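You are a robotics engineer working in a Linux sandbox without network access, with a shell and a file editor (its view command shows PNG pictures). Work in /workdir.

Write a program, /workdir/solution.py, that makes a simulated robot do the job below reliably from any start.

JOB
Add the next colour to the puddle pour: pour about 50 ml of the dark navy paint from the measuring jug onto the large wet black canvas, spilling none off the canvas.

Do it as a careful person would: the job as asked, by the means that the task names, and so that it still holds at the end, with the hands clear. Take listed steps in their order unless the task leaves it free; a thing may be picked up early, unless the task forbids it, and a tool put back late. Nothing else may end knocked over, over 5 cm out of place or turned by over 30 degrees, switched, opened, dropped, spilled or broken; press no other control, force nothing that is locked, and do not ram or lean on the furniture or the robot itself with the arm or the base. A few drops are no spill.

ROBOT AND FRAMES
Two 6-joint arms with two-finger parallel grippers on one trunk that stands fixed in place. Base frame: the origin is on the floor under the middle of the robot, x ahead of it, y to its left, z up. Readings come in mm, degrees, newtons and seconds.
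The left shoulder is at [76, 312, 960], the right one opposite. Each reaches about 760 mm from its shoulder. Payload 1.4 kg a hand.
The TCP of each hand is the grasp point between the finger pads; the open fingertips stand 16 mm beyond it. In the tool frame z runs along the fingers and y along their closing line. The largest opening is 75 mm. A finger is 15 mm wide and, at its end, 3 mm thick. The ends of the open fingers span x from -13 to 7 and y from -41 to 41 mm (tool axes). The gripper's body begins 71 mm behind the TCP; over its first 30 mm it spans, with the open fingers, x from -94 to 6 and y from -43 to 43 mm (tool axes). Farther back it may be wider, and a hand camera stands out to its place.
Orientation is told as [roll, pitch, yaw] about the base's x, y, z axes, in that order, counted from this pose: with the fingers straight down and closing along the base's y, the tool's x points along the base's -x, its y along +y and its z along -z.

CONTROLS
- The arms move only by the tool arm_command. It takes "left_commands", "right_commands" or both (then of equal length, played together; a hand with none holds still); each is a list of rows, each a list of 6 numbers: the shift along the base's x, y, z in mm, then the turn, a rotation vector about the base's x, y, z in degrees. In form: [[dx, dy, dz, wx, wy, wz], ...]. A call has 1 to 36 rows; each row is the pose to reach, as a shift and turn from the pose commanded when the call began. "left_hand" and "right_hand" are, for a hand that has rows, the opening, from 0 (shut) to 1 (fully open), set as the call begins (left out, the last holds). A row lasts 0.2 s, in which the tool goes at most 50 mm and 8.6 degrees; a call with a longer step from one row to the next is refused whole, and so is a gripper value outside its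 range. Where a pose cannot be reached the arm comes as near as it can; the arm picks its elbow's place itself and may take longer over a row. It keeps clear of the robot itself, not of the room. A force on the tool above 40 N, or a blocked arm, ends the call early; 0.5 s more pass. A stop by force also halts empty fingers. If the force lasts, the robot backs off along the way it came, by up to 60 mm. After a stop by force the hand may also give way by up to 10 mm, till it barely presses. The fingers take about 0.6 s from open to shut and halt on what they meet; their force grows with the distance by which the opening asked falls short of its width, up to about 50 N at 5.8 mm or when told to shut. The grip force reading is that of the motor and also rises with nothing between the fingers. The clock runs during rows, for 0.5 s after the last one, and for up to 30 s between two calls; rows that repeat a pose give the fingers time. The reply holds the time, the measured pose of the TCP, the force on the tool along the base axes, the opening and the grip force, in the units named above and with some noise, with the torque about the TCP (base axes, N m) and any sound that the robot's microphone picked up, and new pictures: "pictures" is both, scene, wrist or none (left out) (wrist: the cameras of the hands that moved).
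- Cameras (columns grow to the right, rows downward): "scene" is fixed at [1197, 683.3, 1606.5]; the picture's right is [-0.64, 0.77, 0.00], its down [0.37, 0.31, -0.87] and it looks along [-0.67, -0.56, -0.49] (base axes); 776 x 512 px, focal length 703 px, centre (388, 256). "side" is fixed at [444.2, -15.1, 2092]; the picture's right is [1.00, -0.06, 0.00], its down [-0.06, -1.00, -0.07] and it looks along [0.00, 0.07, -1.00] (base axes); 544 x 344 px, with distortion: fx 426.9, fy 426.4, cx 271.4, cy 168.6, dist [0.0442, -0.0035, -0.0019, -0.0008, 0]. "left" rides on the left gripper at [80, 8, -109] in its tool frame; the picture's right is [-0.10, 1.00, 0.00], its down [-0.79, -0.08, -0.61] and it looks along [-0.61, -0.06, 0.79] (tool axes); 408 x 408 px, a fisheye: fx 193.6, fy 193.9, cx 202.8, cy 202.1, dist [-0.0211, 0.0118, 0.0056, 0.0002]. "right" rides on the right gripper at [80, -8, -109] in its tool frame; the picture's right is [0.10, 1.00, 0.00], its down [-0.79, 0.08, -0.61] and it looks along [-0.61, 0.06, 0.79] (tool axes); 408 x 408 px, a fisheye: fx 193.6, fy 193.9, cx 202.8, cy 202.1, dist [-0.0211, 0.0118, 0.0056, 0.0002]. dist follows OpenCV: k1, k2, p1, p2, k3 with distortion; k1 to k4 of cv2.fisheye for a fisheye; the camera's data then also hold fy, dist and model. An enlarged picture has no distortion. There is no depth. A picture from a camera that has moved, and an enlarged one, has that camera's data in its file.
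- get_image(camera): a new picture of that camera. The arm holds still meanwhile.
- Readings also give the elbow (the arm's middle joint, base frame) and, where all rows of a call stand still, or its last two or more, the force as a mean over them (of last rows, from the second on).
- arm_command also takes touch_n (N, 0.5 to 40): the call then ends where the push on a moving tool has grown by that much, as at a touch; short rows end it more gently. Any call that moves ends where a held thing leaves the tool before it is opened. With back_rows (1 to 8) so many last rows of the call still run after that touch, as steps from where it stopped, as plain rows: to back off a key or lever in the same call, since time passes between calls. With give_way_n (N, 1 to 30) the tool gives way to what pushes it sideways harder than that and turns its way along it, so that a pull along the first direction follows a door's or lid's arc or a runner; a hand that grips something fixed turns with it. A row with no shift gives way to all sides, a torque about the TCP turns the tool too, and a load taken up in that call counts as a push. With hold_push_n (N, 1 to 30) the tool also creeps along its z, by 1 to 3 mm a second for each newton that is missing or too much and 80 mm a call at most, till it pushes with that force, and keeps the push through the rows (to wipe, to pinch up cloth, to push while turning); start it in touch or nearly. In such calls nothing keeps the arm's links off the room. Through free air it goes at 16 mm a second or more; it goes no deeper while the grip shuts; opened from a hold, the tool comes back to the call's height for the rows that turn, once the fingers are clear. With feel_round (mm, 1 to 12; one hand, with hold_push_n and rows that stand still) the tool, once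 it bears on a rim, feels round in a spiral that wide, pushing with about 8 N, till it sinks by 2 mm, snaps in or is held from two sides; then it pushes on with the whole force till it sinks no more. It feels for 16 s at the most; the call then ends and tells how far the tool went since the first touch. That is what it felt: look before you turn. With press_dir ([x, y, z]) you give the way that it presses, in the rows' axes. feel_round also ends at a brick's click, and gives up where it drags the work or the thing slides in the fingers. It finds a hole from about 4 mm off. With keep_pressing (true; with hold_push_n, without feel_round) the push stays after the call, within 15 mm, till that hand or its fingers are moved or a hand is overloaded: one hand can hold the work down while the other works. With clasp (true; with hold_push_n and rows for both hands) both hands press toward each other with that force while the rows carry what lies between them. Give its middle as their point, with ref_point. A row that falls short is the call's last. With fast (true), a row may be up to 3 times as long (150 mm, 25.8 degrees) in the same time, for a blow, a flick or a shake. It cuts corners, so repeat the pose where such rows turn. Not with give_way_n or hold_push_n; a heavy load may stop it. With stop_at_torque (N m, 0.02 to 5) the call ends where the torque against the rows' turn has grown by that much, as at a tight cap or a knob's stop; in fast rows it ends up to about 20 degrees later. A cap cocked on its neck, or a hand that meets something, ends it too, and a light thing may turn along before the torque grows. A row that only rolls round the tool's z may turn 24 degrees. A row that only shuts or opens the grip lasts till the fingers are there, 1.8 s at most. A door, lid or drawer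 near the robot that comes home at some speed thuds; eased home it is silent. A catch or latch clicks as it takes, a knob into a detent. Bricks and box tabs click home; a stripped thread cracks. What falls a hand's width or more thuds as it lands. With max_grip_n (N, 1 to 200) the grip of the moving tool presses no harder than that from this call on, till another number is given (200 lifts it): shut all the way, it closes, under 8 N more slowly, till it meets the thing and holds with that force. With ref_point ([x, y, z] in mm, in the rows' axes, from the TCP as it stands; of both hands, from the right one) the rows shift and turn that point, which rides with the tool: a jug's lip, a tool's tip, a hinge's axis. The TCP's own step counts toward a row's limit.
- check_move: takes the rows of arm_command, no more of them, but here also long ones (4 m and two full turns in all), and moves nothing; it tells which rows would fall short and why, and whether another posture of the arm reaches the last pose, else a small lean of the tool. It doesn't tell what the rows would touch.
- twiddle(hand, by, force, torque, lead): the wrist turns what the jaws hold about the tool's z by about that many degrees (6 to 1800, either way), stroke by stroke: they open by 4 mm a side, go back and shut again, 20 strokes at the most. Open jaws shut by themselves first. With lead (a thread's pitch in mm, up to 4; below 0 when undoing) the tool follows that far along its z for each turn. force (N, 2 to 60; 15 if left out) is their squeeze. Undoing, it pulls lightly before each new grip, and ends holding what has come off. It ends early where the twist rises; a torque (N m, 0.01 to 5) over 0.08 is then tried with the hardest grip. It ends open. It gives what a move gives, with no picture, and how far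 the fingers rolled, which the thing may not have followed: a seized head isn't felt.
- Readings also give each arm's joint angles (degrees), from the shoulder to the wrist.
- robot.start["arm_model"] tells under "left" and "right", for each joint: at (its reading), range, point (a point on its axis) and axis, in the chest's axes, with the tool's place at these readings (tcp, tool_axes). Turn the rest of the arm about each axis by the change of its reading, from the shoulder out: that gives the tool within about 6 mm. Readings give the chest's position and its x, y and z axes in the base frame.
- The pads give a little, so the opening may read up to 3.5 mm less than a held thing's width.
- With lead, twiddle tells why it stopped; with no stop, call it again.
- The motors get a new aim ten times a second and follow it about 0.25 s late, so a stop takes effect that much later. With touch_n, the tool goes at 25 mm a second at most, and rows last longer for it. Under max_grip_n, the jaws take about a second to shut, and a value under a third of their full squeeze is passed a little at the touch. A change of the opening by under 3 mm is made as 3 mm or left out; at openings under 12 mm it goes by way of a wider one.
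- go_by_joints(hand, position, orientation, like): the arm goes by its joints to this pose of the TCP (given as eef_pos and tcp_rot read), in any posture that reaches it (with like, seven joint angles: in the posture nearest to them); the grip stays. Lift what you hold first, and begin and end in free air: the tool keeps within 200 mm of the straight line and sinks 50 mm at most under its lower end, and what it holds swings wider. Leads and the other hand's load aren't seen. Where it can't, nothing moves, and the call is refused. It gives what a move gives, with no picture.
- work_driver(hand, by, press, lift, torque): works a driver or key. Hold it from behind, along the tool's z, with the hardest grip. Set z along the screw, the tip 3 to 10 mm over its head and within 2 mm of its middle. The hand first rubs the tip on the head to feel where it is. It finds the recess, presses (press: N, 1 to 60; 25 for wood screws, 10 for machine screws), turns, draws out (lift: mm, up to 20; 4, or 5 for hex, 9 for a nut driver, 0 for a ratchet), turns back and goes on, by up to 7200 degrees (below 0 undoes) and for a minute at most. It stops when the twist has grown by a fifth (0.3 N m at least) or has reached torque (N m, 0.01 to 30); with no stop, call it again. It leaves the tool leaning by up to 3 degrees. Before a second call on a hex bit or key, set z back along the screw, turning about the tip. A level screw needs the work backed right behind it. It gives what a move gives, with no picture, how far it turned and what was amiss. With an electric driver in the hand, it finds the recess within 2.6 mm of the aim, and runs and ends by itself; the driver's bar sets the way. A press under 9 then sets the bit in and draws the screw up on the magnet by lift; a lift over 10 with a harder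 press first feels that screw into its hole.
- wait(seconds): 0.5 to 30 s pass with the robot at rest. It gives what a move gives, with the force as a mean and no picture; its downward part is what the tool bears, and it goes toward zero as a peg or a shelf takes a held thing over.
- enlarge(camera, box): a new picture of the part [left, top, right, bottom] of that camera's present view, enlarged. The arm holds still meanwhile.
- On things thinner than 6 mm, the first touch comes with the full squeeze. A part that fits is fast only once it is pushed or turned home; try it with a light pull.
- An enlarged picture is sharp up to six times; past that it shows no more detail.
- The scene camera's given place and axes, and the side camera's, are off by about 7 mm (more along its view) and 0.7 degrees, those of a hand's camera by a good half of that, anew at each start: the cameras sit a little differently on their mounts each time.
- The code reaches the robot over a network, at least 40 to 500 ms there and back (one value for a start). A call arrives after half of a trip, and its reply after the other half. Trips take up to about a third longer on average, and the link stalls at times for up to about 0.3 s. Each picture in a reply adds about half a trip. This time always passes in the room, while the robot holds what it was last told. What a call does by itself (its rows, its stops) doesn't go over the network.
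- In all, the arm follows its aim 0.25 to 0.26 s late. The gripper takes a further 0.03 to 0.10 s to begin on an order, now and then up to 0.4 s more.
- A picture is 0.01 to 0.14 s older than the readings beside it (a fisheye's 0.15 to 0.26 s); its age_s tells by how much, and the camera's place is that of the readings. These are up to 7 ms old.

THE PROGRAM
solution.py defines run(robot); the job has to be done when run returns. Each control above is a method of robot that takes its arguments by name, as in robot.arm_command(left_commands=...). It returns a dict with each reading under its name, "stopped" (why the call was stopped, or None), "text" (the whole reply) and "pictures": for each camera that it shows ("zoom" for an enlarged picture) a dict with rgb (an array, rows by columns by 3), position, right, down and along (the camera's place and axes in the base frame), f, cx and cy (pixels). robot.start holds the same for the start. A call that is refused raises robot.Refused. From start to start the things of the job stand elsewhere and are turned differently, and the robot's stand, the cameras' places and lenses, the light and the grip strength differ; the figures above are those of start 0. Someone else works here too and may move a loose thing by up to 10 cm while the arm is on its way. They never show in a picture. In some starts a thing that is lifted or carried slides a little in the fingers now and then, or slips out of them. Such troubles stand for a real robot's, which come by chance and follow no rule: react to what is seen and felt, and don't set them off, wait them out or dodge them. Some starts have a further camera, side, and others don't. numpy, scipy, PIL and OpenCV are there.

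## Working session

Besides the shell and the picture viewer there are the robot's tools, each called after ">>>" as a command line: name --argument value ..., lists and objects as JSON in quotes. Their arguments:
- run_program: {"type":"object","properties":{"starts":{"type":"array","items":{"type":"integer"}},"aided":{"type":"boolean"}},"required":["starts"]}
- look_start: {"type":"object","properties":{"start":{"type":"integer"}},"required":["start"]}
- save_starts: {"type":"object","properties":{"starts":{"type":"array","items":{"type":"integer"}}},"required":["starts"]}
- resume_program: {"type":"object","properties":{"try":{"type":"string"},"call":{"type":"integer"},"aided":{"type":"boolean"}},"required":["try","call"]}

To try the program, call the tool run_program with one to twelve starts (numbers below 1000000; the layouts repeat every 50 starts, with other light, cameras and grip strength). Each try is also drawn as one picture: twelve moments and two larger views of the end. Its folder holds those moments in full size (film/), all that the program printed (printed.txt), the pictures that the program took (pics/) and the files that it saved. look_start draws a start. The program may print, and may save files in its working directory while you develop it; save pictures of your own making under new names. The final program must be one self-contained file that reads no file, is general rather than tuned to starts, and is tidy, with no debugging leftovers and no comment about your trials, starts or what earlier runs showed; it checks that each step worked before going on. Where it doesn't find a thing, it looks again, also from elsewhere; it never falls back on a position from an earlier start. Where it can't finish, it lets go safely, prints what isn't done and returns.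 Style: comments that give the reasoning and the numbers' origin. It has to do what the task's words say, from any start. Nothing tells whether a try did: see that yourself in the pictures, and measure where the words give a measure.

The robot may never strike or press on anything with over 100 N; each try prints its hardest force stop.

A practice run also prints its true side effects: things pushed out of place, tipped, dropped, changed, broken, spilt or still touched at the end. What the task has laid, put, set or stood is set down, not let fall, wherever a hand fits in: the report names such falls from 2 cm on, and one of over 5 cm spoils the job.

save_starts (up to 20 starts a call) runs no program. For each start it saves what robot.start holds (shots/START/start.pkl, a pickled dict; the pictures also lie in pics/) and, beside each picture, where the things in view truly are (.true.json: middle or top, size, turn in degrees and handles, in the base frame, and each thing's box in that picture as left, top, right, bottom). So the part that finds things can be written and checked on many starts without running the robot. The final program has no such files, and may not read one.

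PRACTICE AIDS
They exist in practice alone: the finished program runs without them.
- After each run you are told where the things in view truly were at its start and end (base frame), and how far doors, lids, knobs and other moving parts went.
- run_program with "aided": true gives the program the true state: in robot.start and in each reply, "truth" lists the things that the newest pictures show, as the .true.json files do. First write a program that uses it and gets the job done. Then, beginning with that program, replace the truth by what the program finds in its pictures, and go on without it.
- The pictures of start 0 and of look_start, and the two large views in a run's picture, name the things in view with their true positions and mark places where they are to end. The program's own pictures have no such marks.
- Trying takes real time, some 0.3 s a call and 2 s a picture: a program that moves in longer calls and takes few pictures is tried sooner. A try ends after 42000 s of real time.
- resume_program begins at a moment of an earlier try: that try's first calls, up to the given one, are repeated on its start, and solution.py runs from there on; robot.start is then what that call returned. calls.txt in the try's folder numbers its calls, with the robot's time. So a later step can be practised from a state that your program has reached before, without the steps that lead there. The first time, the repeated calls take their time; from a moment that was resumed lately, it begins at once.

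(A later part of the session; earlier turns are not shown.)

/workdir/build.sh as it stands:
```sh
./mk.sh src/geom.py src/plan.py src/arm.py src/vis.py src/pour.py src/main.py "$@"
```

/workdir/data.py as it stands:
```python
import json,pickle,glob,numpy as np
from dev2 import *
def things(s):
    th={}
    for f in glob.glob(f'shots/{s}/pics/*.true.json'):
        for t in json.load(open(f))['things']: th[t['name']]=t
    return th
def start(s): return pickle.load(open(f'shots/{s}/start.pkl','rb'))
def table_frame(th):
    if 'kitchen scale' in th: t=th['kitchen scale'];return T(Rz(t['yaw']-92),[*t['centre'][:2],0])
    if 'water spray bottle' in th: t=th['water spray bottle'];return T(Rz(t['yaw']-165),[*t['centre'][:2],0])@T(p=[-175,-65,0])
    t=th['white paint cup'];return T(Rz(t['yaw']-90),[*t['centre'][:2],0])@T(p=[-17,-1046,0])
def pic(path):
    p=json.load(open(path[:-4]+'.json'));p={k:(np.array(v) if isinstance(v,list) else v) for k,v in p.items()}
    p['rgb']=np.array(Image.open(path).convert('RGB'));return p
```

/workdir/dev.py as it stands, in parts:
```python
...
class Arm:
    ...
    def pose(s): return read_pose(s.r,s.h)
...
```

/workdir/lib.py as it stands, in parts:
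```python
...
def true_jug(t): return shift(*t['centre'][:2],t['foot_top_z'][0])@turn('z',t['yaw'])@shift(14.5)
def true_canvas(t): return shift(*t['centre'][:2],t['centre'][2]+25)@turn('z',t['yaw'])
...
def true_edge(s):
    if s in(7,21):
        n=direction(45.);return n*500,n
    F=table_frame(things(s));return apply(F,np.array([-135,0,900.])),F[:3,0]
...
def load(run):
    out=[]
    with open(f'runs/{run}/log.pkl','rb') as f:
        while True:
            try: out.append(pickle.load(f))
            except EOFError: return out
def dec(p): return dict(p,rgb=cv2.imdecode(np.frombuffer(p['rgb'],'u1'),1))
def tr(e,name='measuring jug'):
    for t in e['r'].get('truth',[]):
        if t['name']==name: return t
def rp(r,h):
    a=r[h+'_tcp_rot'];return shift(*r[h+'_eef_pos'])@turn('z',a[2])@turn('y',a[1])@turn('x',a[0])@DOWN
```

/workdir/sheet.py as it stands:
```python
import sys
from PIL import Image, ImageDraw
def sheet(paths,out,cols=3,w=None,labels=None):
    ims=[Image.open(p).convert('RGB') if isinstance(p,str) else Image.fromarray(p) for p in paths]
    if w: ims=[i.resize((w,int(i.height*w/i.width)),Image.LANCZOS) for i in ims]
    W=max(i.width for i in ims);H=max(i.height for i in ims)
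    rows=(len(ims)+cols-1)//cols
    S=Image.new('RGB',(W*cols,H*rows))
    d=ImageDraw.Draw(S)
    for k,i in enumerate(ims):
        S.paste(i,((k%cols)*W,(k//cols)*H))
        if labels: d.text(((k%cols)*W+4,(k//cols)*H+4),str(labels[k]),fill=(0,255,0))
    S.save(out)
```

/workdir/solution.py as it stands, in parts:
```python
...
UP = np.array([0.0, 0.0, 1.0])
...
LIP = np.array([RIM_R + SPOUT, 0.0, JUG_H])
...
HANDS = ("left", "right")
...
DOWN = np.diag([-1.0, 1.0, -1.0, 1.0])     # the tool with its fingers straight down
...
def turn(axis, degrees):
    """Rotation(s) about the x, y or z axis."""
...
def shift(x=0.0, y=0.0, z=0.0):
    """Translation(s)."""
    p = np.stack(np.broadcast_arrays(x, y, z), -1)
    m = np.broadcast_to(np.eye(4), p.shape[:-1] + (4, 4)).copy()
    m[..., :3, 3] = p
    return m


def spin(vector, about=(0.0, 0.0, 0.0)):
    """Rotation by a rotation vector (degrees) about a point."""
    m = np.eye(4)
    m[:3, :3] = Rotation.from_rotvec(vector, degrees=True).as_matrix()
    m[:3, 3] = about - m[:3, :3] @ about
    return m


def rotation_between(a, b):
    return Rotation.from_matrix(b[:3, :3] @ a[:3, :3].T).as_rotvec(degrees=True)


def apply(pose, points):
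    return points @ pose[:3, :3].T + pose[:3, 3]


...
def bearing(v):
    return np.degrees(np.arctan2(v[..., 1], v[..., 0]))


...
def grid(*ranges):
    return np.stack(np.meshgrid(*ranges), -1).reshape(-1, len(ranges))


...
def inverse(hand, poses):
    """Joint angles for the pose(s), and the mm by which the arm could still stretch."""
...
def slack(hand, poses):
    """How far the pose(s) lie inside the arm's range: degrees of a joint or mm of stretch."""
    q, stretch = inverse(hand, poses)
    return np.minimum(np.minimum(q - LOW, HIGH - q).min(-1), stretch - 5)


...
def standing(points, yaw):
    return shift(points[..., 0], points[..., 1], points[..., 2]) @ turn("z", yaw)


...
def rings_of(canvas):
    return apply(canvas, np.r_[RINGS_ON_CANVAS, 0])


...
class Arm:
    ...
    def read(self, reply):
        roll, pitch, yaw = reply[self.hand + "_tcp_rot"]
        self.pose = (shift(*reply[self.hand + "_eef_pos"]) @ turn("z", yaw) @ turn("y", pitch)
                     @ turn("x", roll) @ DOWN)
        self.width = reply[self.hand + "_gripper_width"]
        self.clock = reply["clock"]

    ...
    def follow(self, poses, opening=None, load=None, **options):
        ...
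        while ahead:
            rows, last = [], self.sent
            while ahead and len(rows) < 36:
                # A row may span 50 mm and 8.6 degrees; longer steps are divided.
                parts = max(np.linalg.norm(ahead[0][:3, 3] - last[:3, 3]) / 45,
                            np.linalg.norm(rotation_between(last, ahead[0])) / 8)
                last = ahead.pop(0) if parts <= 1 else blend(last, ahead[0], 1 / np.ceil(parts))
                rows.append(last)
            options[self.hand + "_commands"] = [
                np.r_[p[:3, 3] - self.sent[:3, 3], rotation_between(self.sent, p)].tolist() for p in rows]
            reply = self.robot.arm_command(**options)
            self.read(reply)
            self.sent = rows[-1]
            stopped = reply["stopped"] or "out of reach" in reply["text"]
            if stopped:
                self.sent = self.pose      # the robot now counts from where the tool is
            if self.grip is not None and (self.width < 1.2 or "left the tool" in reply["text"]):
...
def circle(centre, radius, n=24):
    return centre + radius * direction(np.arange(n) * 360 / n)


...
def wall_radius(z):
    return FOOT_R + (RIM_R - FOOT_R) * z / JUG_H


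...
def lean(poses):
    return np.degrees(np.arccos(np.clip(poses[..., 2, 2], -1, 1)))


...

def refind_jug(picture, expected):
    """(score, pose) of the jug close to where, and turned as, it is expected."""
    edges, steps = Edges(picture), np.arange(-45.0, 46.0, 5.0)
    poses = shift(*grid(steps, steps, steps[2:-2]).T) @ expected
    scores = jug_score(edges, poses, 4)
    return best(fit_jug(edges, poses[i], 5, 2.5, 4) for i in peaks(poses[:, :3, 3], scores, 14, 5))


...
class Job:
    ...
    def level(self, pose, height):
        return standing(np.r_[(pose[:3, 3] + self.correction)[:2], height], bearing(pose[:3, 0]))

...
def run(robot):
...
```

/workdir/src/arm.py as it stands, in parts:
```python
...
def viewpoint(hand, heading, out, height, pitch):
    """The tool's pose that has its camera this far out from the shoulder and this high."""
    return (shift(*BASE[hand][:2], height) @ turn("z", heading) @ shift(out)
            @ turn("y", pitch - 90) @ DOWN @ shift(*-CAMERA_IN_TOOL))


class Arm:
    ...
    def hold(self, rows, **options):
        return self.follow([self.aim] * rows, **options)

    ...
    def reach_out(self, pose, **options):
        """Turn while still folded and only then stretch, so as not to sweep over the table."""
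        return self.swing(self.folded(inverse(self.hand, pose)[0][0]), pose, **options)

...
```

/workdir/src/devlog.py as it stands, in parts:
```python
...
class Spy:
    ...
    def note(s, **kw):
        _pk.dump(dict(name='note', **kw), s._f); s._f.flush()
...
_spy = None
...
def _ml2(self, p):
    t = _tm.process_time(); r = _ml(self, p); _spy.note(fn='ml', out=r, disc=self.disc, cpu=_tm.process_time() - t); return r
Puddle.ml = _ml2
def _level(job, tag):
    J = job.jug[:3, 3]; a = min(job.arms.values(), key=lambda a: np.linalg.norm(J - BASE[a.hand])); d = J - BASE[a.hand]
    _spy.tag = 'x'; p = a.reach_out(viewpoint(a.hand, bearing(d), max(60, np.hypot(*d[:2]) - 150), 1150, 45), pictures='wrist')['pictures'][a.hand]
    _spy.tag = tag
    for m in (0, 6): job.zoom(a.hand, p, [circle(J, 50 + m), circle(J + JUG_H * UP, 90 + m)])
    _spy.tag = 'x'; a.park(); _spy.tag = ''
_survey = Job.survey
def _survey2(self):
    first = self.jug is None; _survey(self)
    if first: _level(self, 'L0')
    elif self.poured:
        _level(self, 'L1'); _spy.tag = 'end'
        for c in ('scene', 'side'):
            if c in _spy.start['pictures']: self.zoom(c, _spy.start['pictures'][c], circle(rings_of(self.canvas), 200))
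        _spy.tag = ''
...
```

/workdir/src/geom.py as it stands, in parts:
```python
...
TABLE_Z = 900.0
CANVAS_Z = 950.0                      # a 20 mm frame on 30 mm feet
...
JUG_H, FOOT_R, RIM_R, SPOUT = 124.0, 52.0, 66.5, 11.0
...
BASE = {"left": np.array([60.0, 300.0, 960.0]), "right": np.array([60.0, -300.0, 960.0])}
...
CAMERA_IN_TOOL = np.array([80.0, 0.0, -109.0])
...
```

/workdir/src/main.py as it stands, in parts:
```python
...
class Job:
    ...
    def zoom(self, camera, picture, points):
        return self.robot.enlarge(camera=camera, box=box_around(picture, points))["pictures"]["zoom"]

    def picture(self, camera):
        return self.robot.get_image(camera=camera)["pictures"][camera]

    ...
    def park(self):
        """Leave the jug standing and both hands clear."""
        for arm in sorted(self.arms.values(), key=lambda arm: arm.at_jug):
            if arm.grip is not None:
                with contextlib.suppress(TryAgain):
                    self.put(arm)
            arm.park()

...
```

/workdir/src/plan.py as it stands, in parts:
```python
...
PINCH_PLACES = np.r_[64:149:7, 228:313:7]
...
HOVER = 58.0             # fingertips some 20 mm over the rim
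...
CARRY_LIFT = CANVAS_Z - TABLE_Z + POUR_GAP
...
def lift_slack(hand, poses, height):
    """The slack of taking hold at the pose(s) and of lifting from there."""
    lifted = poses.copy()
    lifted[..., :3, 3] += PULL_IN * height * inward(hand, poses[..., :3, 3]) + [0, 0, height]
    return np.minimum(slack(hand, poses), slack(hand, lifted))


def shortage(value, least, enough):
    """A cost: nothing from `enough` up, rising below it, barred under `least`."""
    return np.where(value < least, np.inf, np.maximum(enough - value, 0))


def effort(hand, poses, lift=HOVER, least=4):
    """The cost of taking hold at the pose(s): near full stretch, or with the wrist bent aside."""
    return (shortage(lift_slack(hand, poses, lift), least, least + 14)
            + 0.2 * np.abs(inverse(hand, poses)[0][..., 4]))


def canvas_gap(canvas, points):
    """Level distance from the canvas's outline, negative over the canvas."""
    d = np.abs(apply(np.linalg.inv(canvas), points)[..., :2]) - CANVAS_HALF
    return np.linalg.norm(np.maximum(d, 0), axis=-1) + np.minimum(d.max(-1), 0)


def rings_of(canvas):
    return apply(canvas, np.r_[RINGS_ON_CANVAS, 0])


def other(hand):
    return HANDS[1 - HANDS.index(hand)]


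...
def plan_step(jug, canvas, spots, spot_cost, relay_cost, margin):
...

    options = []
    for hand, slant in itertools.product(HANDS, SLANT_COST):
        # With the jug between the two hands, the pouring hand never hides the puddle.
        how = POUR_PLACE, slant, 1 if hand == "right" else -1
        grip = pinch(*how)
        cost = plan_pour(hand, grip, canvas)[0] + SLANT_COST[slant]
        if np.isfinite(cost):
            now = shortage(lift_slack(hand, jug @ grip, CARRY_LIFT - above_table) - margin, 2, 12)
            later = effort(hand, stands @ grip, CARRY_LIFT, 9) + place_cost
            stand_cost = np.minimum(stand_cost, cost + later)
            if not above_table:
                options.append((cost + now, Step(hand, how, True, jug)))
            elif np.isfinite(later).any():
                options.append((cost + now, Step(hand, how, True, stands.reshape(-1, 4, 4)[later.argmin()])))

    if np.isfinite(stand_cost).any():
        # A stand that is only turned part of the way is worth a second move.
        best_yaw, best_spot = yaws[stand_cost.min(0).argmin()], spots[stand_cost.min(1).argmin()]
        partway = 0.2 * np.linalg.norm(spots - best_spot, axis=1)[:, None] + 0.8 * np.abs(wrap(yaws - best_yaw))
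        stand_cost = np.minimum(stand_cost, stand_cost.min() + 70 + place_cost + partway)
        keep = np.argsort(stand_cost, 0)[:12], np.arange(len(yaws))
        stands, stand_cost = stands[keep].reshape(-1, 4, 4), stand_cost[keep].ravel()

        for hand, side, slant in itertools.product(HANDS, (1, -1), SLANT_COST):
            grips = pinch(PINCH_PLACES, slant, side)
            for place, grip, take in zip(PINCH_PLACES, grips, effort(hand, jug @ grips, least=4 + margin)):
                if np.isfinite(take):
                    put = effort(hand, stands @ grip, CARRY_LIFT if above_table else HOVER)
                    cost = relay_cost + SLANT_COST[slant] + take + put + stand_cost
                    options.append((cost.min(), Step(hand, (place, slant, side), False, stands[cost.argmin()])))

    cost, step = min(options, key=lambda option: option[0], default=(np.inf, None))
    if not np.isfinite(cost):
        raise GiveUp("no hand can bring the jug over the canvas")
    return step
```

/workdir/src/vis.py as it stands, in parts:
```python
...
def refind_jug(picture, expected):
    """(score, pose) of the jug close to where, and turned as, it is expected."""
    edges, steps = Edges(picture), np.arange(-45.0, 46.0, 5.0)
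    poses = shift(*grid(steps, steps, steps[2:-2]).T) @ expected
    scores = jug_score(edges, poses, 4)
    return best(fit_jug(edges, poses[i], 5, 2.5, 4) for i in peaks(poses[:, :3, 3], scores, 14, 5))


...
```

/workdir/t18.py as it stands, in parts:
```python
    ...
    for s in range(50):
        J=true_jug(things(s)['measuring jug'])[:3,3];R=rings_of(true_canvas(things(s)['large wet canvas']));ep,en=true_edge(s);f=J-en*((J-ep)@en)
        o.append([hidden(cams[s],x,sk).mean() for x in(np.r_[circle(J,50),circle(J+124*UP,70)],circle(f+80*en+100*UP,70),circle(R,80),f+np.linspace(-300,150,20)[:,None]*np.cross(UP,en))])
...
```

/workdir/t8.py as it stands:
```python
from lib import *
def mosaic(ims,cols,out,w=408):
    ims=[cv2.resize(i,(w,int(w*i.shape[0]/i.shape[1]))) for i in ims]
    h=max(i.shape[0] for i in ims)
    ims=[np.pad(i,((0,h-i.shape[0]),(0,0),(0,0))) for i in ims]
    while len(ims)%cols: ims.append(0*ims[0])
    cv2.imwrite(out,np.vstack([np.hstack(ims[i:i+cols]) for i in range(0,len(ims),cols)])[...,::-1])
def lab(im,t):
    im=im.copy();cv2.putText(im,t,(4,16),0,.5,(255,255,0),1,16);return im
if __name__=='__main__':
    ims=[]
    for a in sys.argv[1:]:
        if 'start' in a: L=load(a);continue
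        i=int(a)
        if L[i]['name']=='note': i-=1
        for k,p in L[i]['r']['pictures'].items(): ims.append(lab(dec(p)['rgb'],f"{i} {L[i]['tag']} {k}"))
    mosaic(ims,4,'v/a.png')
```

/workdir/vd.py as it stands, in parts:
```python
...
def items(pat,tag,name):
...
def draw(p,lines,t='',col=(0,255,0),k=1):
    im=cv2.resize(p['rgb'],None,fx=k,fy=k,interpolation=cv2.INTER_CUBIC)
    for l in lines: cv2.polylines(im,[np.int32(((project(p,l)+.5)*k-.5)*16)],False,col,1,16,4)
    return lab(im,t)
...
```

View /workdir/runs/019_start2/film/03_34s.png

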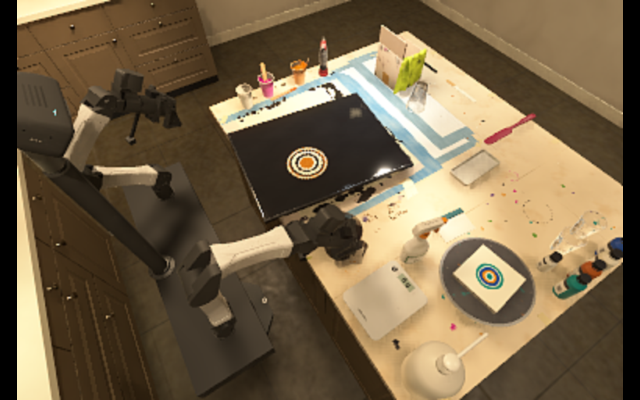

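```bash
cd /workdir && cat > fake.py <<'E'
# kinematic dry run of solution.py (no devlog) with a stand-in robot and stand-in vision: python fake.py SEED [starts]
import sys,os,io,contextlib,traceback,numpy as np
import lib
S={};exec(compile(''.join(open(f'src/{f}.py').read() for f in('geom','plan','arm','vis','pour','main')),'all','exec'),S);globals().update({k:v for k,v in S.items() if k[:2]!='__'})
FING=grid([-13,7],[-22,22],[16,-30]);BODY=grid([-94,-44,6],[-43,0,43],[-71,-120,-170]);CAM=grid([62,98],[-24,24],[-95,-125])
def boxd(P,T,h):
    d=np.abs(apply(np.linalg.inv(T),P))-h;return (np.linalg.norm(d.clip(0),axis=1)+d.max(1).clip(None,0)).min()
def jugd(P,J):
    p=apply(np.linalg.inv(J),P);d=np.c_[np.hypot(p[:,0],p[:,1])-wall_radius(p[:,2].clip(0,124)),p[:,2]-124]
    a=(np.linalg.norm(d.clip(0),axis=1)+d.max(1).clip(None,0)).min()
    return min(a,boxd(P,J@shift(-80,0,76),[15,8,36]))
class Fake:
    class Refused(Exception): pass
    def __init__(s,n,rng):
        s.n=n;s.start=lib.start(n);th=lib.things(n);s.J=lib.true_jug(th['measuring jug']);s.C=lib.true_canvas(th['large wet canvas']);s.C[2,3]=950
        F=lib.table_frame(th) if n not in(7,21) else None
        s.obs=[] if F is None else [(F@shift(175,65,1012)@turn('z',165),[50,26,113]),(F@shift(-40,-225,1025),[62,62,125])]
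        s.P={h:lib.rp(s.start,h) for h in HANDS};s.w={h:75 for h in HANDS};s.t=0;s.rel=None;s.rng=rng
        s.es=np.r_[rng.normal(0,11,2),0];s.ea={h:np.r_[rng.normal(0,7,2),rng.normal(5,9)] for h in HANDS}
        s.m=dict(obs=999,jug=999,canv=999,jc=999);s.where={};s.ml=0;s.picks=0;s.land=None;s.onset=rng.uniform(46,60)
    def low(s,k,v):
        if v<s.m[k]: s.m[k]=v;s.where[k]=[f.name for f in traceback.extract_stack()][-6:-3]
    def reply(s):
        r=dict(stopped=None,text='',clock=s.t,pictures={k:k for k in('left','right','scene','zoom')})
        for h in HANDS:
            r[h+'_eef_pos']=s.P[h][:3,3];r[h+'_tcp_rot']=Rotation.from_matrix((s.P[h]@DOWN)[:3,:3]).as_euler('xyz',degrees=True);r[h+'_gripper_width']=s.w[h]
        return r
    def arm_command(s,**kw):
        for h in HANDS:
            if h+'_commands' in kw:
                rows=np.array(kw[h+'_commands']);P0=s.P[h];s.t+=.2*len(rows)+.7;last=P0;E=shift(*-s.ea[h])
                if kw.get(h+'_hand')==0: s.rel=np.linalg.inv(E@P0)@s.J;s.w[h]=7;s.picks+=1
                elif h+'_hand' in kw:
                    if s.w[h]==7: s.J=standing(np.r_[s.J[:2,3],900],bearing(s.J[:3,0])+s.rng.normal(0,4))@shift(*s.rng.normal(0,4,2))
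                    s.w[h]=75*kw[h+'_hand']
                for r in rows:
                    P=shift(*r[:3])@spin(r[3:],P0[:3,3])@P0
                    assert np.linalg.norm(P[:3,3]-last[:3,3])<50 and np.linalg.norm(rotation_between(P,last))<8.6
                    assert slack(h,P)>-2,(slack(h,P),inverse(h,P));last=P;T=E@P
                    pts=apply(T,np.r_[BODY,CAM,FING]);s.low('canv',boxd(pts,s.C@shift(z=-10),[305,233,10]))
                    if s.w[h]==7:
                        s.J=T@s.rel;jp=apply(s.J,np.r_[circle(0*UP,52),circle(50*UP,58),circle(124*UP,67),[[-94,0,42]]]);pts=np.r_[pts,jp]
                        s.low('jc',boxd(jp,s.C@shift(z=-10),[305,233,10]))
                        if lean(s.J)>s.onset: s.land=apply(s.J,LIP)
                    else: s.low('jug',jugd(pts[:-len(FING)] if s.job.arms[h].at_jug else pts,s.J))
                    for o in s.obs: s.low('obs',boxd(pts,*o))
                s.P[h]=P
        return s.reply()
    def enlarge(s,**kw): s.t+=.3;return s.reply()
    get_image=enlarge
def survey(j):
    f=j.robot;f.job=j;n=np.r_[f.rng.normal(0,2,2),0]
    j.jug=j.level(shift(*f.es+n)@f.J@turn('z',f.rng.normal(0,1.5)),900);j.canvas=j.level(shift(*f.es)@f.C,950);e=lib.true_edge(f.n);j.edge=(e[0]+f.es,e[1])
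def gauge(j,arm):
    f=j.robot
    def g(): f.t+=.3;f.ml+=max(0,(lean(f.J)-f.onset)*18-f.ml)*.1;return f.ml
    return g
Job.survey=survey;Job.gauge=gauge;Job.canvas_moved=lambda j:False
_i=Job.__init__
def init(j,r): _i(j,r);r.job=j
Job.__init__=init
seed=int(sys.argv[1]);tot=[]
for n in map(int,sys.argv[2:]) if sys.argv[2:] else range(50):
    f=Fake(n,np.random.default_rng(seed*100+n))
    S['refind_jug']=lambda h,e:(.6,shift(*f.ea[h])@f.J@spin(f.rng.normal(0,2.5,3),100*UP))
    o=io.StringIO()
    with contextlib.redirect_stdout(o): run(f)
    d=np.linalg.norm((f.land-rings_of(f.C))[:2]) if f.land is not None else -1;e=lib.true_edge(n)
    tot.append([f.picks,d,f.t]);bad={k:(round(v),f.where[k]) for k,v in f.m.items() if v<8}
    if bad or 'Not' in o.getvalue() or d>65 or f.picks>2 or sys.argv[2:]: print(n,'picks',f.picks,'land %.0f'%d,'edge %.0f'%((f.J[:3,3]-e[0])@e[1]),bad,o.getvalue().strip()[:70])
tot=np.array(tot);print('mean picks, land, time',tot.mean(0),'max',tot.max(0))
E
(python fake.py 1 > /tmp/f1.txt 2>&1 &  python fake.py 2 > /tmp/f2.txt 2>&1; wait); cat /tmp/f1.txt /tmp/f2.txt
```

```text
0 picks 2 land 7 edge 59 {'jug': (3, ['park', 'put', 'hold']), 'canv': (6, ['park', 'put', 'hold'])} Poured about 41 ml; the jug stands on the table.
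1 picks 1 land 39 edge 123 {'jug': (-2, ['park', 'put', 'hold'])} Poured about 46 ml; the jug stands on the table.
2 picks 1 land 5 edge 114 {'jug': (8, ['park', 'put', 'hold'])} Poured about 46 ml; the jug stands on the table.
3 picks 2 land 85 edge 111 {'jug': (-3, ['park', 'put', 'hold'])} Poured about 41 ml; the jug stands on the table.
4 picks 2 land 3 edge 176 {'jug': (1, ['park', 'put', 'hold'])} Poured about 46 ml; the jug stands on the table.
5 picks 3 land 18 edge 117 {'jug': (-5, ['park', 'put', 'hold'])} Poured about 44 ml; the jug stands on the table.
6 picks 2 land 34 edge 82 {'jug': (-6, ['park', 'put', 'hold'])} Poured about 45 ml; the jug stands on the table.
7 picks 2 land 7 edge 149 {'jug': (-1, ['park', 'put', 'hold'])} Poured about 41 ml; the jug stands on the table.
8 picks 3 land 67 edge 85 {'jug': (-3, ['park', 'put', 'hold'])} Poured about 44 ml; the jug stands on the table.
9 picks 2 land 37 edge 92 {'jug': (-1, ['park', 'put', 'hold'])} Poured about 45 ml; the jug stands on the table.
10 picks 2 land 10 edge 98 {'jug': (2, ['park', 'put', 'hold'])} Poured about 43 ml; the jug stands on the table.
11 picks 2 land 14 edge 92 {'jug': (7, ['park', 'put', 'hold'])} Poured about 44 ml; the jug stands on the table.
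12 picks 2 land 8 edge 93 {'jug': (-2, ['park', 'park', 'lift']), 'canv': (-2, ['park', 'put', 'hold'])} Poured about 43 ml; the jug stands on the table.
13 picks 1 land 2 edge 61 {'jug': (-3, ['park', 'park', 'lift'])} Poured about 45 ml; the jug stands on the table.
14 picks 3 land 5 edge 82 {'jug': (5, ['park', 'put', 'hold'])} Poured about 47 ml; the jug stands on the table.
15 picks 2 land 8 edge 81 {'jug': (0, ['park', 'put', 'hold']), 'canv': (7, ['park', 'put', 'hold'])} Poured about 45 ml; the jug stands on the table.
16 picks 2 land 8 edge 167 {'obs': (7, ['do', 'lift', 'lift']), 'jug': (6, ['park', 'put', 'hold'])} Poured about 44 ml; the jug stands on the table.
17 picks 2 land 11 edge 170 {'jug': (0, ['park', 'put', 'hold']), 'canv': (5, ['park', 'put', 'hold'])} Poured about 41 ml; the jug stands on the table.
18 picks 2 land 40 edge 121 {'jug': (4, ['park', 'put', 'hold'])} Poured about 47 ml; the jug stands on the table.
19 picks 2 land 9 edge 92 {'jug': (-3, ['park', 'put', 'hold'])} Poured about 47 ml; the jug stands on the table.
20 picks 2 land 34 edge 98 {'jug': (0, ['park', 'put', 'hold'])} Poured about 45 ml; the jug stands on the table.
21 picks 2 land 9 edge 161 {'jug': (1, ['park', 'put', 'hold']), 'canv': (-1, ['park', 'put', 'hold'])} Poured about 46 ml; the jug stands on the table.
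22 picks 2 land 3 edge 80 {'jug': (-4, ['park', 'put', 'hold'])} Poured about 46 ml; the jug stands on the table.
23 picks 2 land 3 edge 77 {'jug': (2, ['park', 'put', 'hold'])} Poured about 43 ml; the jug stands on the table.
24 picks 2 land 3 edge 84 {'jug': (-5, ['park', 'put', 'hold'])} Poured about 47 ml; the jug stands on the table.
25 picks 2 land 4 edge 170 {'jug': (8, ['park', 'put', 'hold'])} Poured about 43 ml; the jug stands on the table.
26 picks 3 land 36 edge 125 {'jug': (-7, ['park', 'put', 'hold']), 'canv': (-9, ['park', 'park', 'lift'])} Poured about 42 ml; the jug stands on the table.
27 picks 2 land 7 edge 60 {'jug': (-7, ['park', 'put', 'hold']), 'canv': (3, ['park', 'put', 'hold'])} Poured about 42 ml; the jug stands on the table.
28 picks 2 land 5 edge 94 {'jug': (-4, ['park', 'put', 'hold']), 'canv': (-5, ['park', 'put', 'hold'])} Poured about 45 ml; the jug stands on the table.
29 picks 3 land 82 edge 81 {'jug': (2, ['park', 'put', 'hold'])} Poured about 44 ml; the jug stands on the table.
30 picks 2 land 12 edge 155 {'jug': (6, ['park', 'put', 'hold'])} Poured about 45 ml; the jug stands on the table.
31 picks 2 land 43 edge 144 {'jug': (-1, ['park', 'put', 'hold'])} Poured about 45 ml; the jug stands on the table.
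32 picks 2 land 10 edge 77 {'jug': (6, ['park', 'put', 'hold'])} Poured about 41 ml; the jug stands on the table.
33 picks 3 land 9 edge 98 {'jug': (7, ['park', 'put', 'hold']), 'canv': (-5, ['do', 'unfold', 'line'])} Poured about 46 ml; the jug stands on the table.
34 picks 2 land 5 edge 82 {'jug': (2, ['park', 'put', 'hold'])} Poured about 43 ml; the jug stands on the table.
35 picks 3 land 7 edge 89 {'jug': (8, ['park', 'put', 'hold'])} Poured about 41 ml; the jug stands on the table.
36 picks 1 land 7 edge 273 {'jug': (6, ['park', 'put', 'hold'])} Poured about 42 ml; the jug stands on the table.
37 picks 2 land 51 edge 102 {'jug': (-2, ['park', 'put', 'hold'])} Poured about 45 ml; the jug stands on the table.
38 picks 1 land 52 edge 146 {'jug': (4, ['park', 'put', 'hold'])} Poured about 44 ml; the jug stands on the table.
39 picks 2 land 31 edge 87 {'jug': (-5, ['park', 'put', 'hold'])} Poured about 47 ml; the jug stands on the table.
40 picks 2 land 8 edge 76 {'jug': (2, ['park', 'put', 'hold'])} Poured about 46 ml; the jug stands on the table.
41 picks 1 land 43 edge 194 {'jug': (5, ['park', 'put', 'hold'])} Poured about 45 ml; the jug stands on the table.
42 picks 2 land 64 edge 88 {'jug': (0, ['park', 'put', 'hold']), 'canv': (-1, ['park', 'put', 'hold'])} Poured about 45 ml; the jug stands on the table.
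43 picks 2 land 2 edge 82 {'jug': (-5, ['park', 'park', 'lift'])} Poured about 47 ml; the jug stands on the table.
44 picks 2 land 45 edge 90 {'jug': (-5, ['park', 'put', 'hold'])} Poured about 42 ml; the jug stands on the table.
45 picks 2 land 3 edge 66 {'jug': (0, ['park', 'park', 'lift'])} Poured about 45 ml; the jug stands on the table.
48 picks 3 land 18 edge 79 {'jug': (-7, ['park', 'put', 'hold']), 'canv': (-7, ['park', 'put', 'hold'])} Poured about 46 ml; the jug stands on the table.
49 picks 3 land 3 edge 87 {'jug': (-4, ['park', 'put', 'hold']), 'canv': (-9, ['park', 'put', 'hold'])} Poured about 42 ml; the jug stands on the table.
mean picks, land, time [  2.1  20.8 173.3] max [  3.   85.3 228.8]
0 picks 3 land 9 edge 101 {'jug': (4, ['park', 'put', 'hold'])} Poured about 41 ml; the jug stands on the table.
1 picks 1 land 22 edge 126 {'jug': (-4, ['park', 'put', 'hold'])} Poured about 47 ml; the jug stands on the table.
3 picks 2 land 70 edge 152 {'jug': (-2, ['park', 'park', 'lift'])} Poured about 47 ml; the jug stands on the table.
4 picks 2 land 1 edge 173 {'jug': (0, ['park', 'put', 'hold'])} Poured about 43 ml; the jug stands on the table.
5 picks 3 land 25 edge 129 {'jug': (-6, ['park', 'put', 'hold'])} Poured about 44 ml; the jug stands on the table.
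6 picks 2 land 46 edge 89 {'jug': (-4, ['park', 'put', 'hold'])} Poured about 47 ml; the jug stands on the table.
7 picks 2 land 14 edge 85 {'jug': (3, ['park', 'put', 'hold']), 'canv': (8, ['park', 'put', 'hold'])} Poured about 45 ml; the jug stands on the table.
8 picks 3 land 45 edge 74 {'jug': (-4, ['park', 'put', 'hold'])} Poured about 44 ml; the jug stands on the table.
9 picks 2 land 25 edge 104 {'jug': (2, ['park', 'put', 'hold'])} Poured about 47 ml; the jug stands on the table.
10 picks 2 land 9 edge 89 {'jug': (3, ['park', 'put', 'hold'])} Poured about 47 ml; the jug stands on the table.
11 picks 2 land 4 edge 89 {'jug': (3, ['park', 'put', 'hold'])} Poured about 44 ml; the jug stands on the table.
12 picks 2 land 8 edge 83 {'jug': (-2, ['park', 'put', 'hold']), 'canv': (6, ['park', 'put', 'hold'])} Poured about 46 ml; the jug stands on the table.
13 picks 1 land 6 edge 58 {'jug': (-4, ['park', 'park', 'lift'])} Poured about 42 ml; the jug stands on the table.
14 picks 3 land 11 edge 94 {'jug': (7, ['park', 'put', 'hold'])} Poured about 42 ml; the jug stands on the table.
15 picks 2 land 16 edge 72 {'jug': (2, ['park', 'put', 'hold']), 'canv': (3, ['park', 'put', 'hold'])} Poured about 46 ml; the jug stands on the table.
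16 picks 2 land 12 edge 175 {'jug': (6, ['park', 'put', 'hold'])} Poured about 44 ml; the jug stands on the table.
17 picks 2 land 4 edge 159 {'jug': (2, ['park', 'put', 'hold'])} Poured about 42 ml; the jug stands on the table.
18 picks 2 land 23 edge 123 {'jug': (1, ['park', 'put', 'hold'])} Poured about 44 ml; the jug stands on the table.
19 picks 2 land 13 edge 92 {'jug': (0, ['park', 'put', 'hold']), 'canv': (3, ['park', 'put', 'hold'])} Poured about 46 ml; the jug stands on the table.
20 picks 2 land 20 edge 98 {'jug': (-6, ['park', 'put', 'hold'])} Poured about 46 ml; the jug stands on the table.
21 picks 2 land 9 edge 169 {'jug': (3, ['park', 'put', 'hold']), 'canv': (2, ['park', 'put', 'hold'])} Poured about 47 ml; the jug stands on the table.
22 picks 2 land 15 edge 69 {'jug': (-1, ['park', 'put', 'hold'])} Poured about 46 ml; the jug stands on the table.
23 picks 2 land 6 edge 105 {'jug': (-1, ['park', 'put', 'hold'])} Poured about 45 ml; the jug stands on the table.
24 picks 2 land 9 edge 65 {'jug': (-3, ['park', 'put', 'hold'])} Poured about 45 ml; the jug stands on the table.
25 picks 2 land 10 edge 173 {'jug': (0, ['park', 'put', 'hold'])} Poured about 41 ml; the jug stands on the table.
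26 picks 3 land 33 edge 102 {'jug': (1, ['park', 'put', 'hold'])} Poured about 42 ml; the jug stands on the table.
27 picks 2 land 7 edge 50 {'jug': (-3, ['park', 'put', 'hold']), 'canv': (1, ['park', 'put', 'hold'])} Poured about 43 ml; the jug stands on the table.
28 picks 2 land 1 edge 76 {'jug': (2, ['park', 'put', 'hold'])} Poured about 45 ml; the jug stands on the table.
29 picks 3 land 67 edge 88 {'jug': (-3, ['park', 'put', 'hold'])} Poured about 42 ml; the jug stands on the table.
30 picks 2 land 13 edge 139 {'jug': (5, ['park', 'put', 'hold'])} Poured about 43 ml; the jug stands on the table.
31 picks 2 land 34 edge 154 {'jug': (-1, ['park', 'put', 'hold'])} Poured about 47 ml; the jug stands on the table.
32 picks 2 land 40 edge 102 {'jug': (4, ['park', 'put', 'hold'])} Poured about 42 ml; the jug stands on the table.
33 picks 3 land 12 edge 82 {'jug': (3, ['park', 'put', 'hold'])} Poured about 41 ml; the jug stands on the table.
34 picks 2 land 8 edge 85 {'jug': (3, ['park', 'put', 'hold'])} Poured about 46 ml; the jug stands on the table.
35 picks 2 land 38 edge 244 {'obs': (2, ['park', 'put', 'hold']), 'jug': (-3, ['park', 'put', 'hold'])} Poured about 43 ml; the jug stands on the table.
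36 picks 1 land 11 edge 271 {'jug': (2, ['park', 'put', 'hold'])} Poured about 44 ml; the jug stands on the table.
37 picks 2 land 68 edge 85 {'jug': (-5, ['park', 'put', 'hold'])} Poured about 43 ml; the jug stands on the table.
38 picks 2 land 72 edge 126 {'jug': (2, ['park', 'put', 'hold'])} Poured about 45 ml; the jug stands on the table.
39 picks 2 land 35 edge 86 {'jug': (-5, ['park', 'park', 'lift'])} Poured about 41 ml; the jug stands on the table.
40 picks 2 land 7 edge 73 {'jug': (1, ['park', 'put', 'hold']), 'canv': (1, ['park', 'put', 'hold'])} Poured about 42 ml; the jug stands on the table.
41 picks 1 land 13 edge 188 {'jug': (-2, ['park', 'put', 'hold'])} Poured about 45 ml; the jug stands on the table.
42 picks 2 land 52 edge 83 {'jug': (1, ['do', 'take', 'lift']), 'canv': (-9, ['park', 'put', 'hold'])} Poured about 41 ml; the jug stands on the table.
43 picks 2 land 20 edge 94 {'jug': (-4, ['park', 'put', 'hold']), 'canv': (7, ['do', 'unfold', 'line'])} Poured about 47 ml; the jug stands on the table.
44 picks 2 land 39 edge 87 {'jug': (-4, ['park', 'put', 'hold'])} Poured about 45 ml; the jug stands on the table.
45 picks 2 land 7 edge 66 {'jug': (-5, ['park', 'put', 'hold'])} Poured about 46 ml; the jug stands on the table.
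46 picks 2 land 14 edge 184 {'jug': (6, ['park', 'put', 'hold'])} Poured about 41 ml; the jug stands on the table.
47 picks 2 land 4 edge 93 {'jug': (-4, ['park', 'put', 'hold']), 'canv': (-5, ['park', 'put', 'hold'])} Poured about 43 ml; the jug stands on the table.
48 picks 3 land 3 edge 79 {'jug': (-5, ['park', 'park', 'lift']), 'canv': (-10, ['park', 'park', 'lift'])} Poured about 46 ml; the jug stands on the table.
49 picks 3 land 30 edge 105 {'jug': (1, ['park', 'put', 'hold']), 'canv': (6, ['park', 'put', 'hold'])} Poured about 46 ml; the jug stands on the table.
mean picks, land, time [  2.1  21.4 168.5] max [  3.   71.7 214.2]
```

```bash
cd /workdir && python - <<'E'
s=open('src/plan.py').read()
a=s.index('def effort');b=s.index('def canvas_gap');c=s.index('def rings_of')
s=s[:a]+s[b:c]+'''def crowding(canvas, poses):
    """The cost of the hand's camera, some 20 mm in radius, hanging close to the wet canvas."""
    camera = (poses @ shift(*CAMERA_IN_TOOL))[..., :3, 3]
    return 3 * shortage(np.maximum(canvas_gap(canvas, camera), camera[..., 2] - CANVAS_Z), 22, 38)


def effort(hand, poses, canvas, lift=HOVER, least=4):
    """The cost of taking hold at the pose(s): near full stretch, or with the wrist bent aside."""
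    return (shortage(lift_slack(hand, poses, lift), least, least + 14) + crowding(canvas, poses)
            + 0.2 * np.abs(inverse(hand, poses)[0][..., 4]))


'''+s[c:]
s=s.replace("effort(hand, stands @ grip, CARRY_LIFT, 9)","effort(hand, stands @ grip, canvas, CARRY_LIFT, 9)")
s=s.replace("""            for place, grip, take in zip(PINCH_PLACES, grips, effort(hand, jug @ grips, least=4 + margin)):
""","""            takes = effort(hand, jug @ grips, canvas, least=4 + margin)
            for place, grip, take in zip(PINCH_PLACES, grips, takes):
""")
s=s.replace("effort(hand, stands @ grip, CARRY_LIFT if","effort(hand, stands @ grip, canvas, CARRY_LIFT if")
s=s.replace("""CARRY_LIFT - above_table) - margin, 2, 12)
""","""CARRY_LIFT - above_table) - margin, 2, 12)
            now += crowding(canvas, jug @ grip)
""")
open('src/plan.py','w').write(s)
s=open('fake.py').read()
s=s.replace("else: s.low('jug',jugd(pts[:-len(FING)] if s.job.arms[h].at_jug else pts,s.J))","else: s.low('jug',jugd(pts[len(BODY):-len(FING)] if s.job.arms[h].at_jug else pts,s.J))")
s=s.replace("if v<8}","if v<3}").replace("or f.picks>2 ","or f.picks>3 ").replace("o.getvalue().strip()[:70]","o.getvalue().strip()[:70].replace('the jug stands on the table.','')")
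open('fake.py','w').write(s)
s=open('src/devlog.py').read()
a=s.index('def _level');b=s.index('_survey =')
s=s[:a]+'''def _level(job, tag):
    J = job.jug[:3, 3]; a = min(job.arms.values(), key=lambda a: np.linalg.norm(J - BASE[a.hand])); d = J - BASE[a.hand]
    _spy.tag = 'x'; a.reach_out(viewpoint(a.hand, bearing(d), max(60, np.hypot(*d[:2]) - 135), J[2] + 255, 60)); a.hold(4)
    _spy.tag = tag; p = job.picture(a.hand); F = refind_jug(p, job.jug)[1]
    for m in (0, 5): job.zoom(a.hand, p, apply(F, circle(JUG_H * UP, 66 + m)))
    _spy.tag = 'x'; a.park(); _spy.tag = ''
'''+s[b:]
s=s.replace("disc=self.disc","disc=getattr(self,'disc',None)")
s=s.replace("elif self.poured:","elif self.poured and self.jug[2, 3] == TABLE_Z:")
a=s.index('_pour = ');b=s.index('_run = ')
s=s[:a]+'''_watch = Job.watch
def _watch2(self, w):
    arm = self.arms[other(w.hand)]; _spy.tag = 'held'
    J = (arm.pose @ np.linalg.inv(arm.grip))[:3, 3]; self.zoom('scene', _spy.start['pictures']['scene'], [circle(J, 100), circle(J + JUG_H * UP, 130)]); _spy.tag = ''
    return _watch(self, w)
Job.watch = _watch2
_dose = Job.dose
def _dose2(self, arm, spot, gauge, period):
    _spy.note(fn='dose', spot=spot, period=period, canvas=self.canvas); return _dose(self, arm, spot, gauge, period)
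Job.dose = _dose2
'''+s[b:]
open('src/devlog.py','w').write(s)
E
(python fake.py 1 > /tmp/f1.txt 2>&1 &  python fake.py 3 > /tmp/f2.txt 2>&1; wait); cat /tmp/f1.txt /tmp/f2.txt; ./build.sh src/devlog.py
```

```text
3 picks 2 land 85 edge 111 {} Poured about 41 ml; 
8 picks 3 land 67 edge 85 {} Poured about 44 ml; 
12 picks 2 land 8 edge 93 {'canv': (-2, ['park', 'put', 'hold'])} Poured about 43 ml; 
21 picks 2 land 9 edge 161 {'canv': (-1, ['park', 'put', 'hold'])} Poured about 46 ml; 
27 picks 2 land 7 edge 60 {'canv': (3, ['park', 'put', 'hold'])} Poured about 42 ml; 
28 picks 2 land 5 edge 94 {'canv': (-5, ['park', 'put', 'hold'])} Poured about 45 ml; 
29 picks 3 land 82 edge 81 {} Poured about 44 ml; 
33 picks 3 land 9 edge 98 {'canv': (-5, ['do', 'unfold', 'line'])} Poured about 46 ml; 
42 picks 2 land 74 edge 88 {} Poured about 41 ml; 
48 picks 3 land 18 edge 79 {'canv': (-7, ['park', 'put', 'hold'])} Poured about 46 ml; 
mean picks, land, time [  2.1  21.6 173.1] max [  3.   85.3 228.8]
12 picks 2 land 5 edge 82 {'canv': (2, ['park', 'put', 'hold'])} Poured about 46 ml; 
15 picks 2 land 6 edge 95 {'canv': (-7, ['park', 'put', 'hold'])} Poured about 45 ml; 
17 picks 2 land 2 edge 136 {'canv': (0, ['park', 'put', 'hold'])} Poured about 42 ml; 
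35 picks 2 land 36 edge 244 {'obs': (-12, ['park', 'put', 'hold'])} Poured about 46 ml; 
37 picks 2 land 68 edge 100 {} Poured about 41 ml; 
38 picks 2 land 71 edge 131 {} Poured about 47 ml; 
41 picks 1 land 41 edge 185 {'canv': (-5, ['do', 'unfold', 'line'])} Poured about 42 ml; 
47 picks 2 land 9 edge 93 {'canv': (-2, ['park', 'put', 'hold'])} Poured about 41 ml; 
mean picks, land, time [  2.1  20.9 170.1] max [  3.   71.  240.3]
```

```bash
cd /workdir && cat > /tmp/a.py <<'E'
from vd import *
R=[]
for n in range(50):
    if n in(7,21): continue
    th=things(n);F=table_frame(th);J=true_jug(th['measuring jug']);j=apply(np.linalg.inv(F),J[:3,3]);R.append((round(j[1]-65),round(175-j[0]),n))
print(sorted(R,key=lambda r:np.hypot(r[0],r[1]))[:14])
ims=[]
BODY=[[[-94,-43,z],[-94,43,z],[6,43,z],[6,-43,z],[-94,-43,z]] for z in(-71,-170)];CAM=[[[62,-24,z],[62,24,z],[98,24,z],[98,-24,z],[62,-24,z]] for z in(-95,-125)]
for run in('019_start27','019_start2','019_start18','018_start27'):
  for e in load(run):
    if e.get('tag')=='held':
        p=dec(e['r']['pictures']['zoom']);h=[h for h in HANDS if e['arms'][h]['grip'] is not None][0];p['rgb']=np.uint8(255*(p['rgb']/255)**.6)
        ims.append(draw(p,[apply(e['arms'][h]['pose'],np.array(l,float)) for l in CAM],run))
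mosaic(ims,2,'v/a.png',776)
E
PYTHONPATH=. python /tmp/a.py
```

```text
Traceback (most recent call last):
  File "/tmp/a.py", line 1, in <module>
    from vd import *
  File "/workdir/vd.py", line 1, in <module>
    from t8 import *
  File "/workdir/t8.py", line 1, in <module>
    from lib import *
  File "/workdir/lib.py", line 6, in <module>
    if os.path.exists(f'src/{_f}.py'): exec(compile(open(f'src/{_f}.py').read(),f'src/{_f}.py','exec'))
                                       ~~~~^^^^^^^^^^^^^^^^^^^^^^^^^^^^^^^^^^^^^^^^^^^^^^^^^^^^^^^^^^^^
  File "src/geom.py", line 5, in <module>
    import cv2
ModuleNotFoundError: No module named 'cv2'
```

View /workdir/v/a.png

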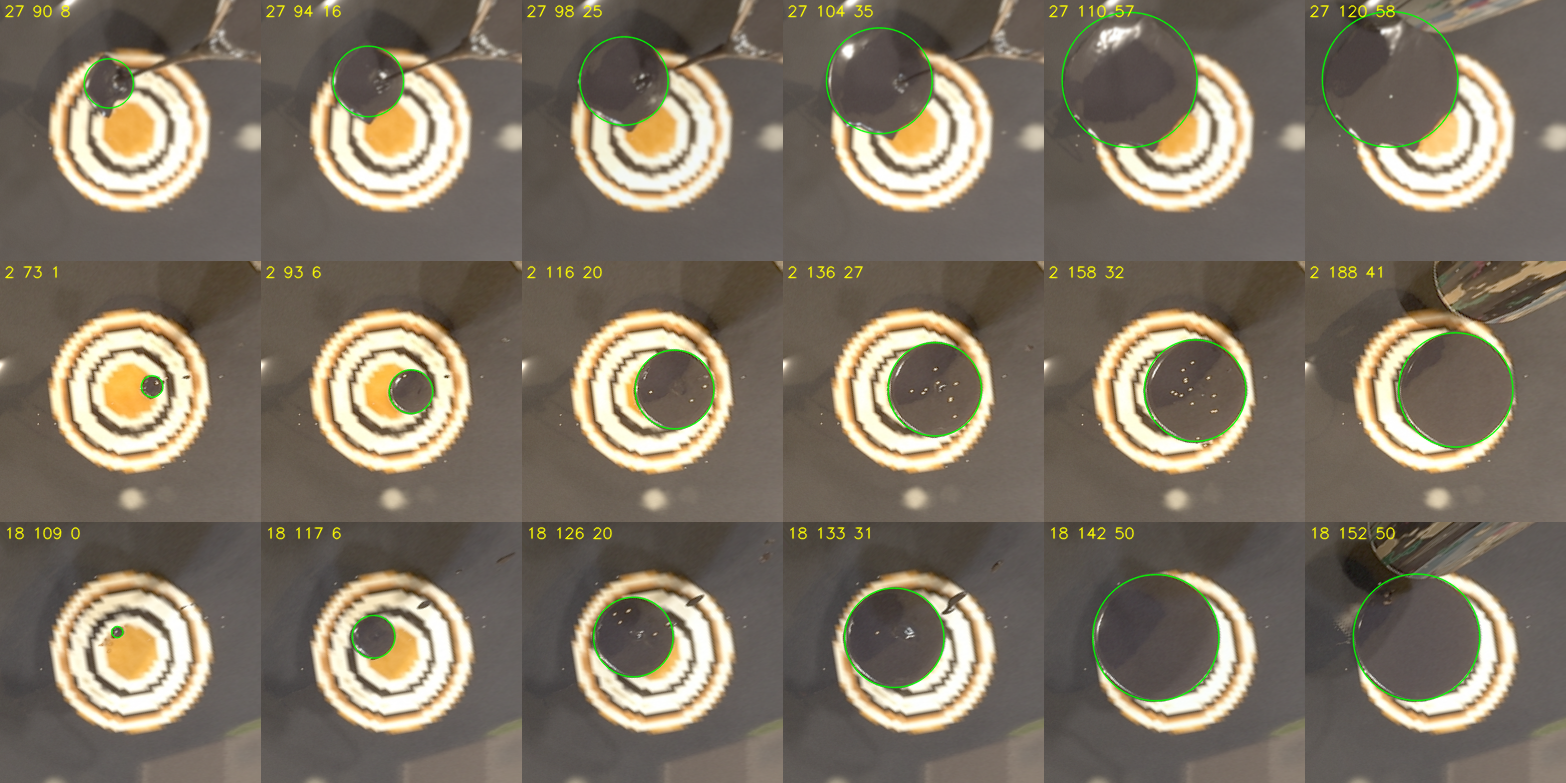

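```bash
cd /workdir && cp /tmp/a.py tmp.py && python tmp.py && echo ok
```

```text
[(143, 18, 15), (166, 32, 35), (168, 36, 25), (171, 22, 16), (175, 13, 4), (173, 37, 30), (154, 89, 12), (178, 9, 46), (165, 79, 23), (149, 111, 20), (159, 114, 31), (120, 158, 44), (196, 32, 36), (172, 112, 26)]
ok
```

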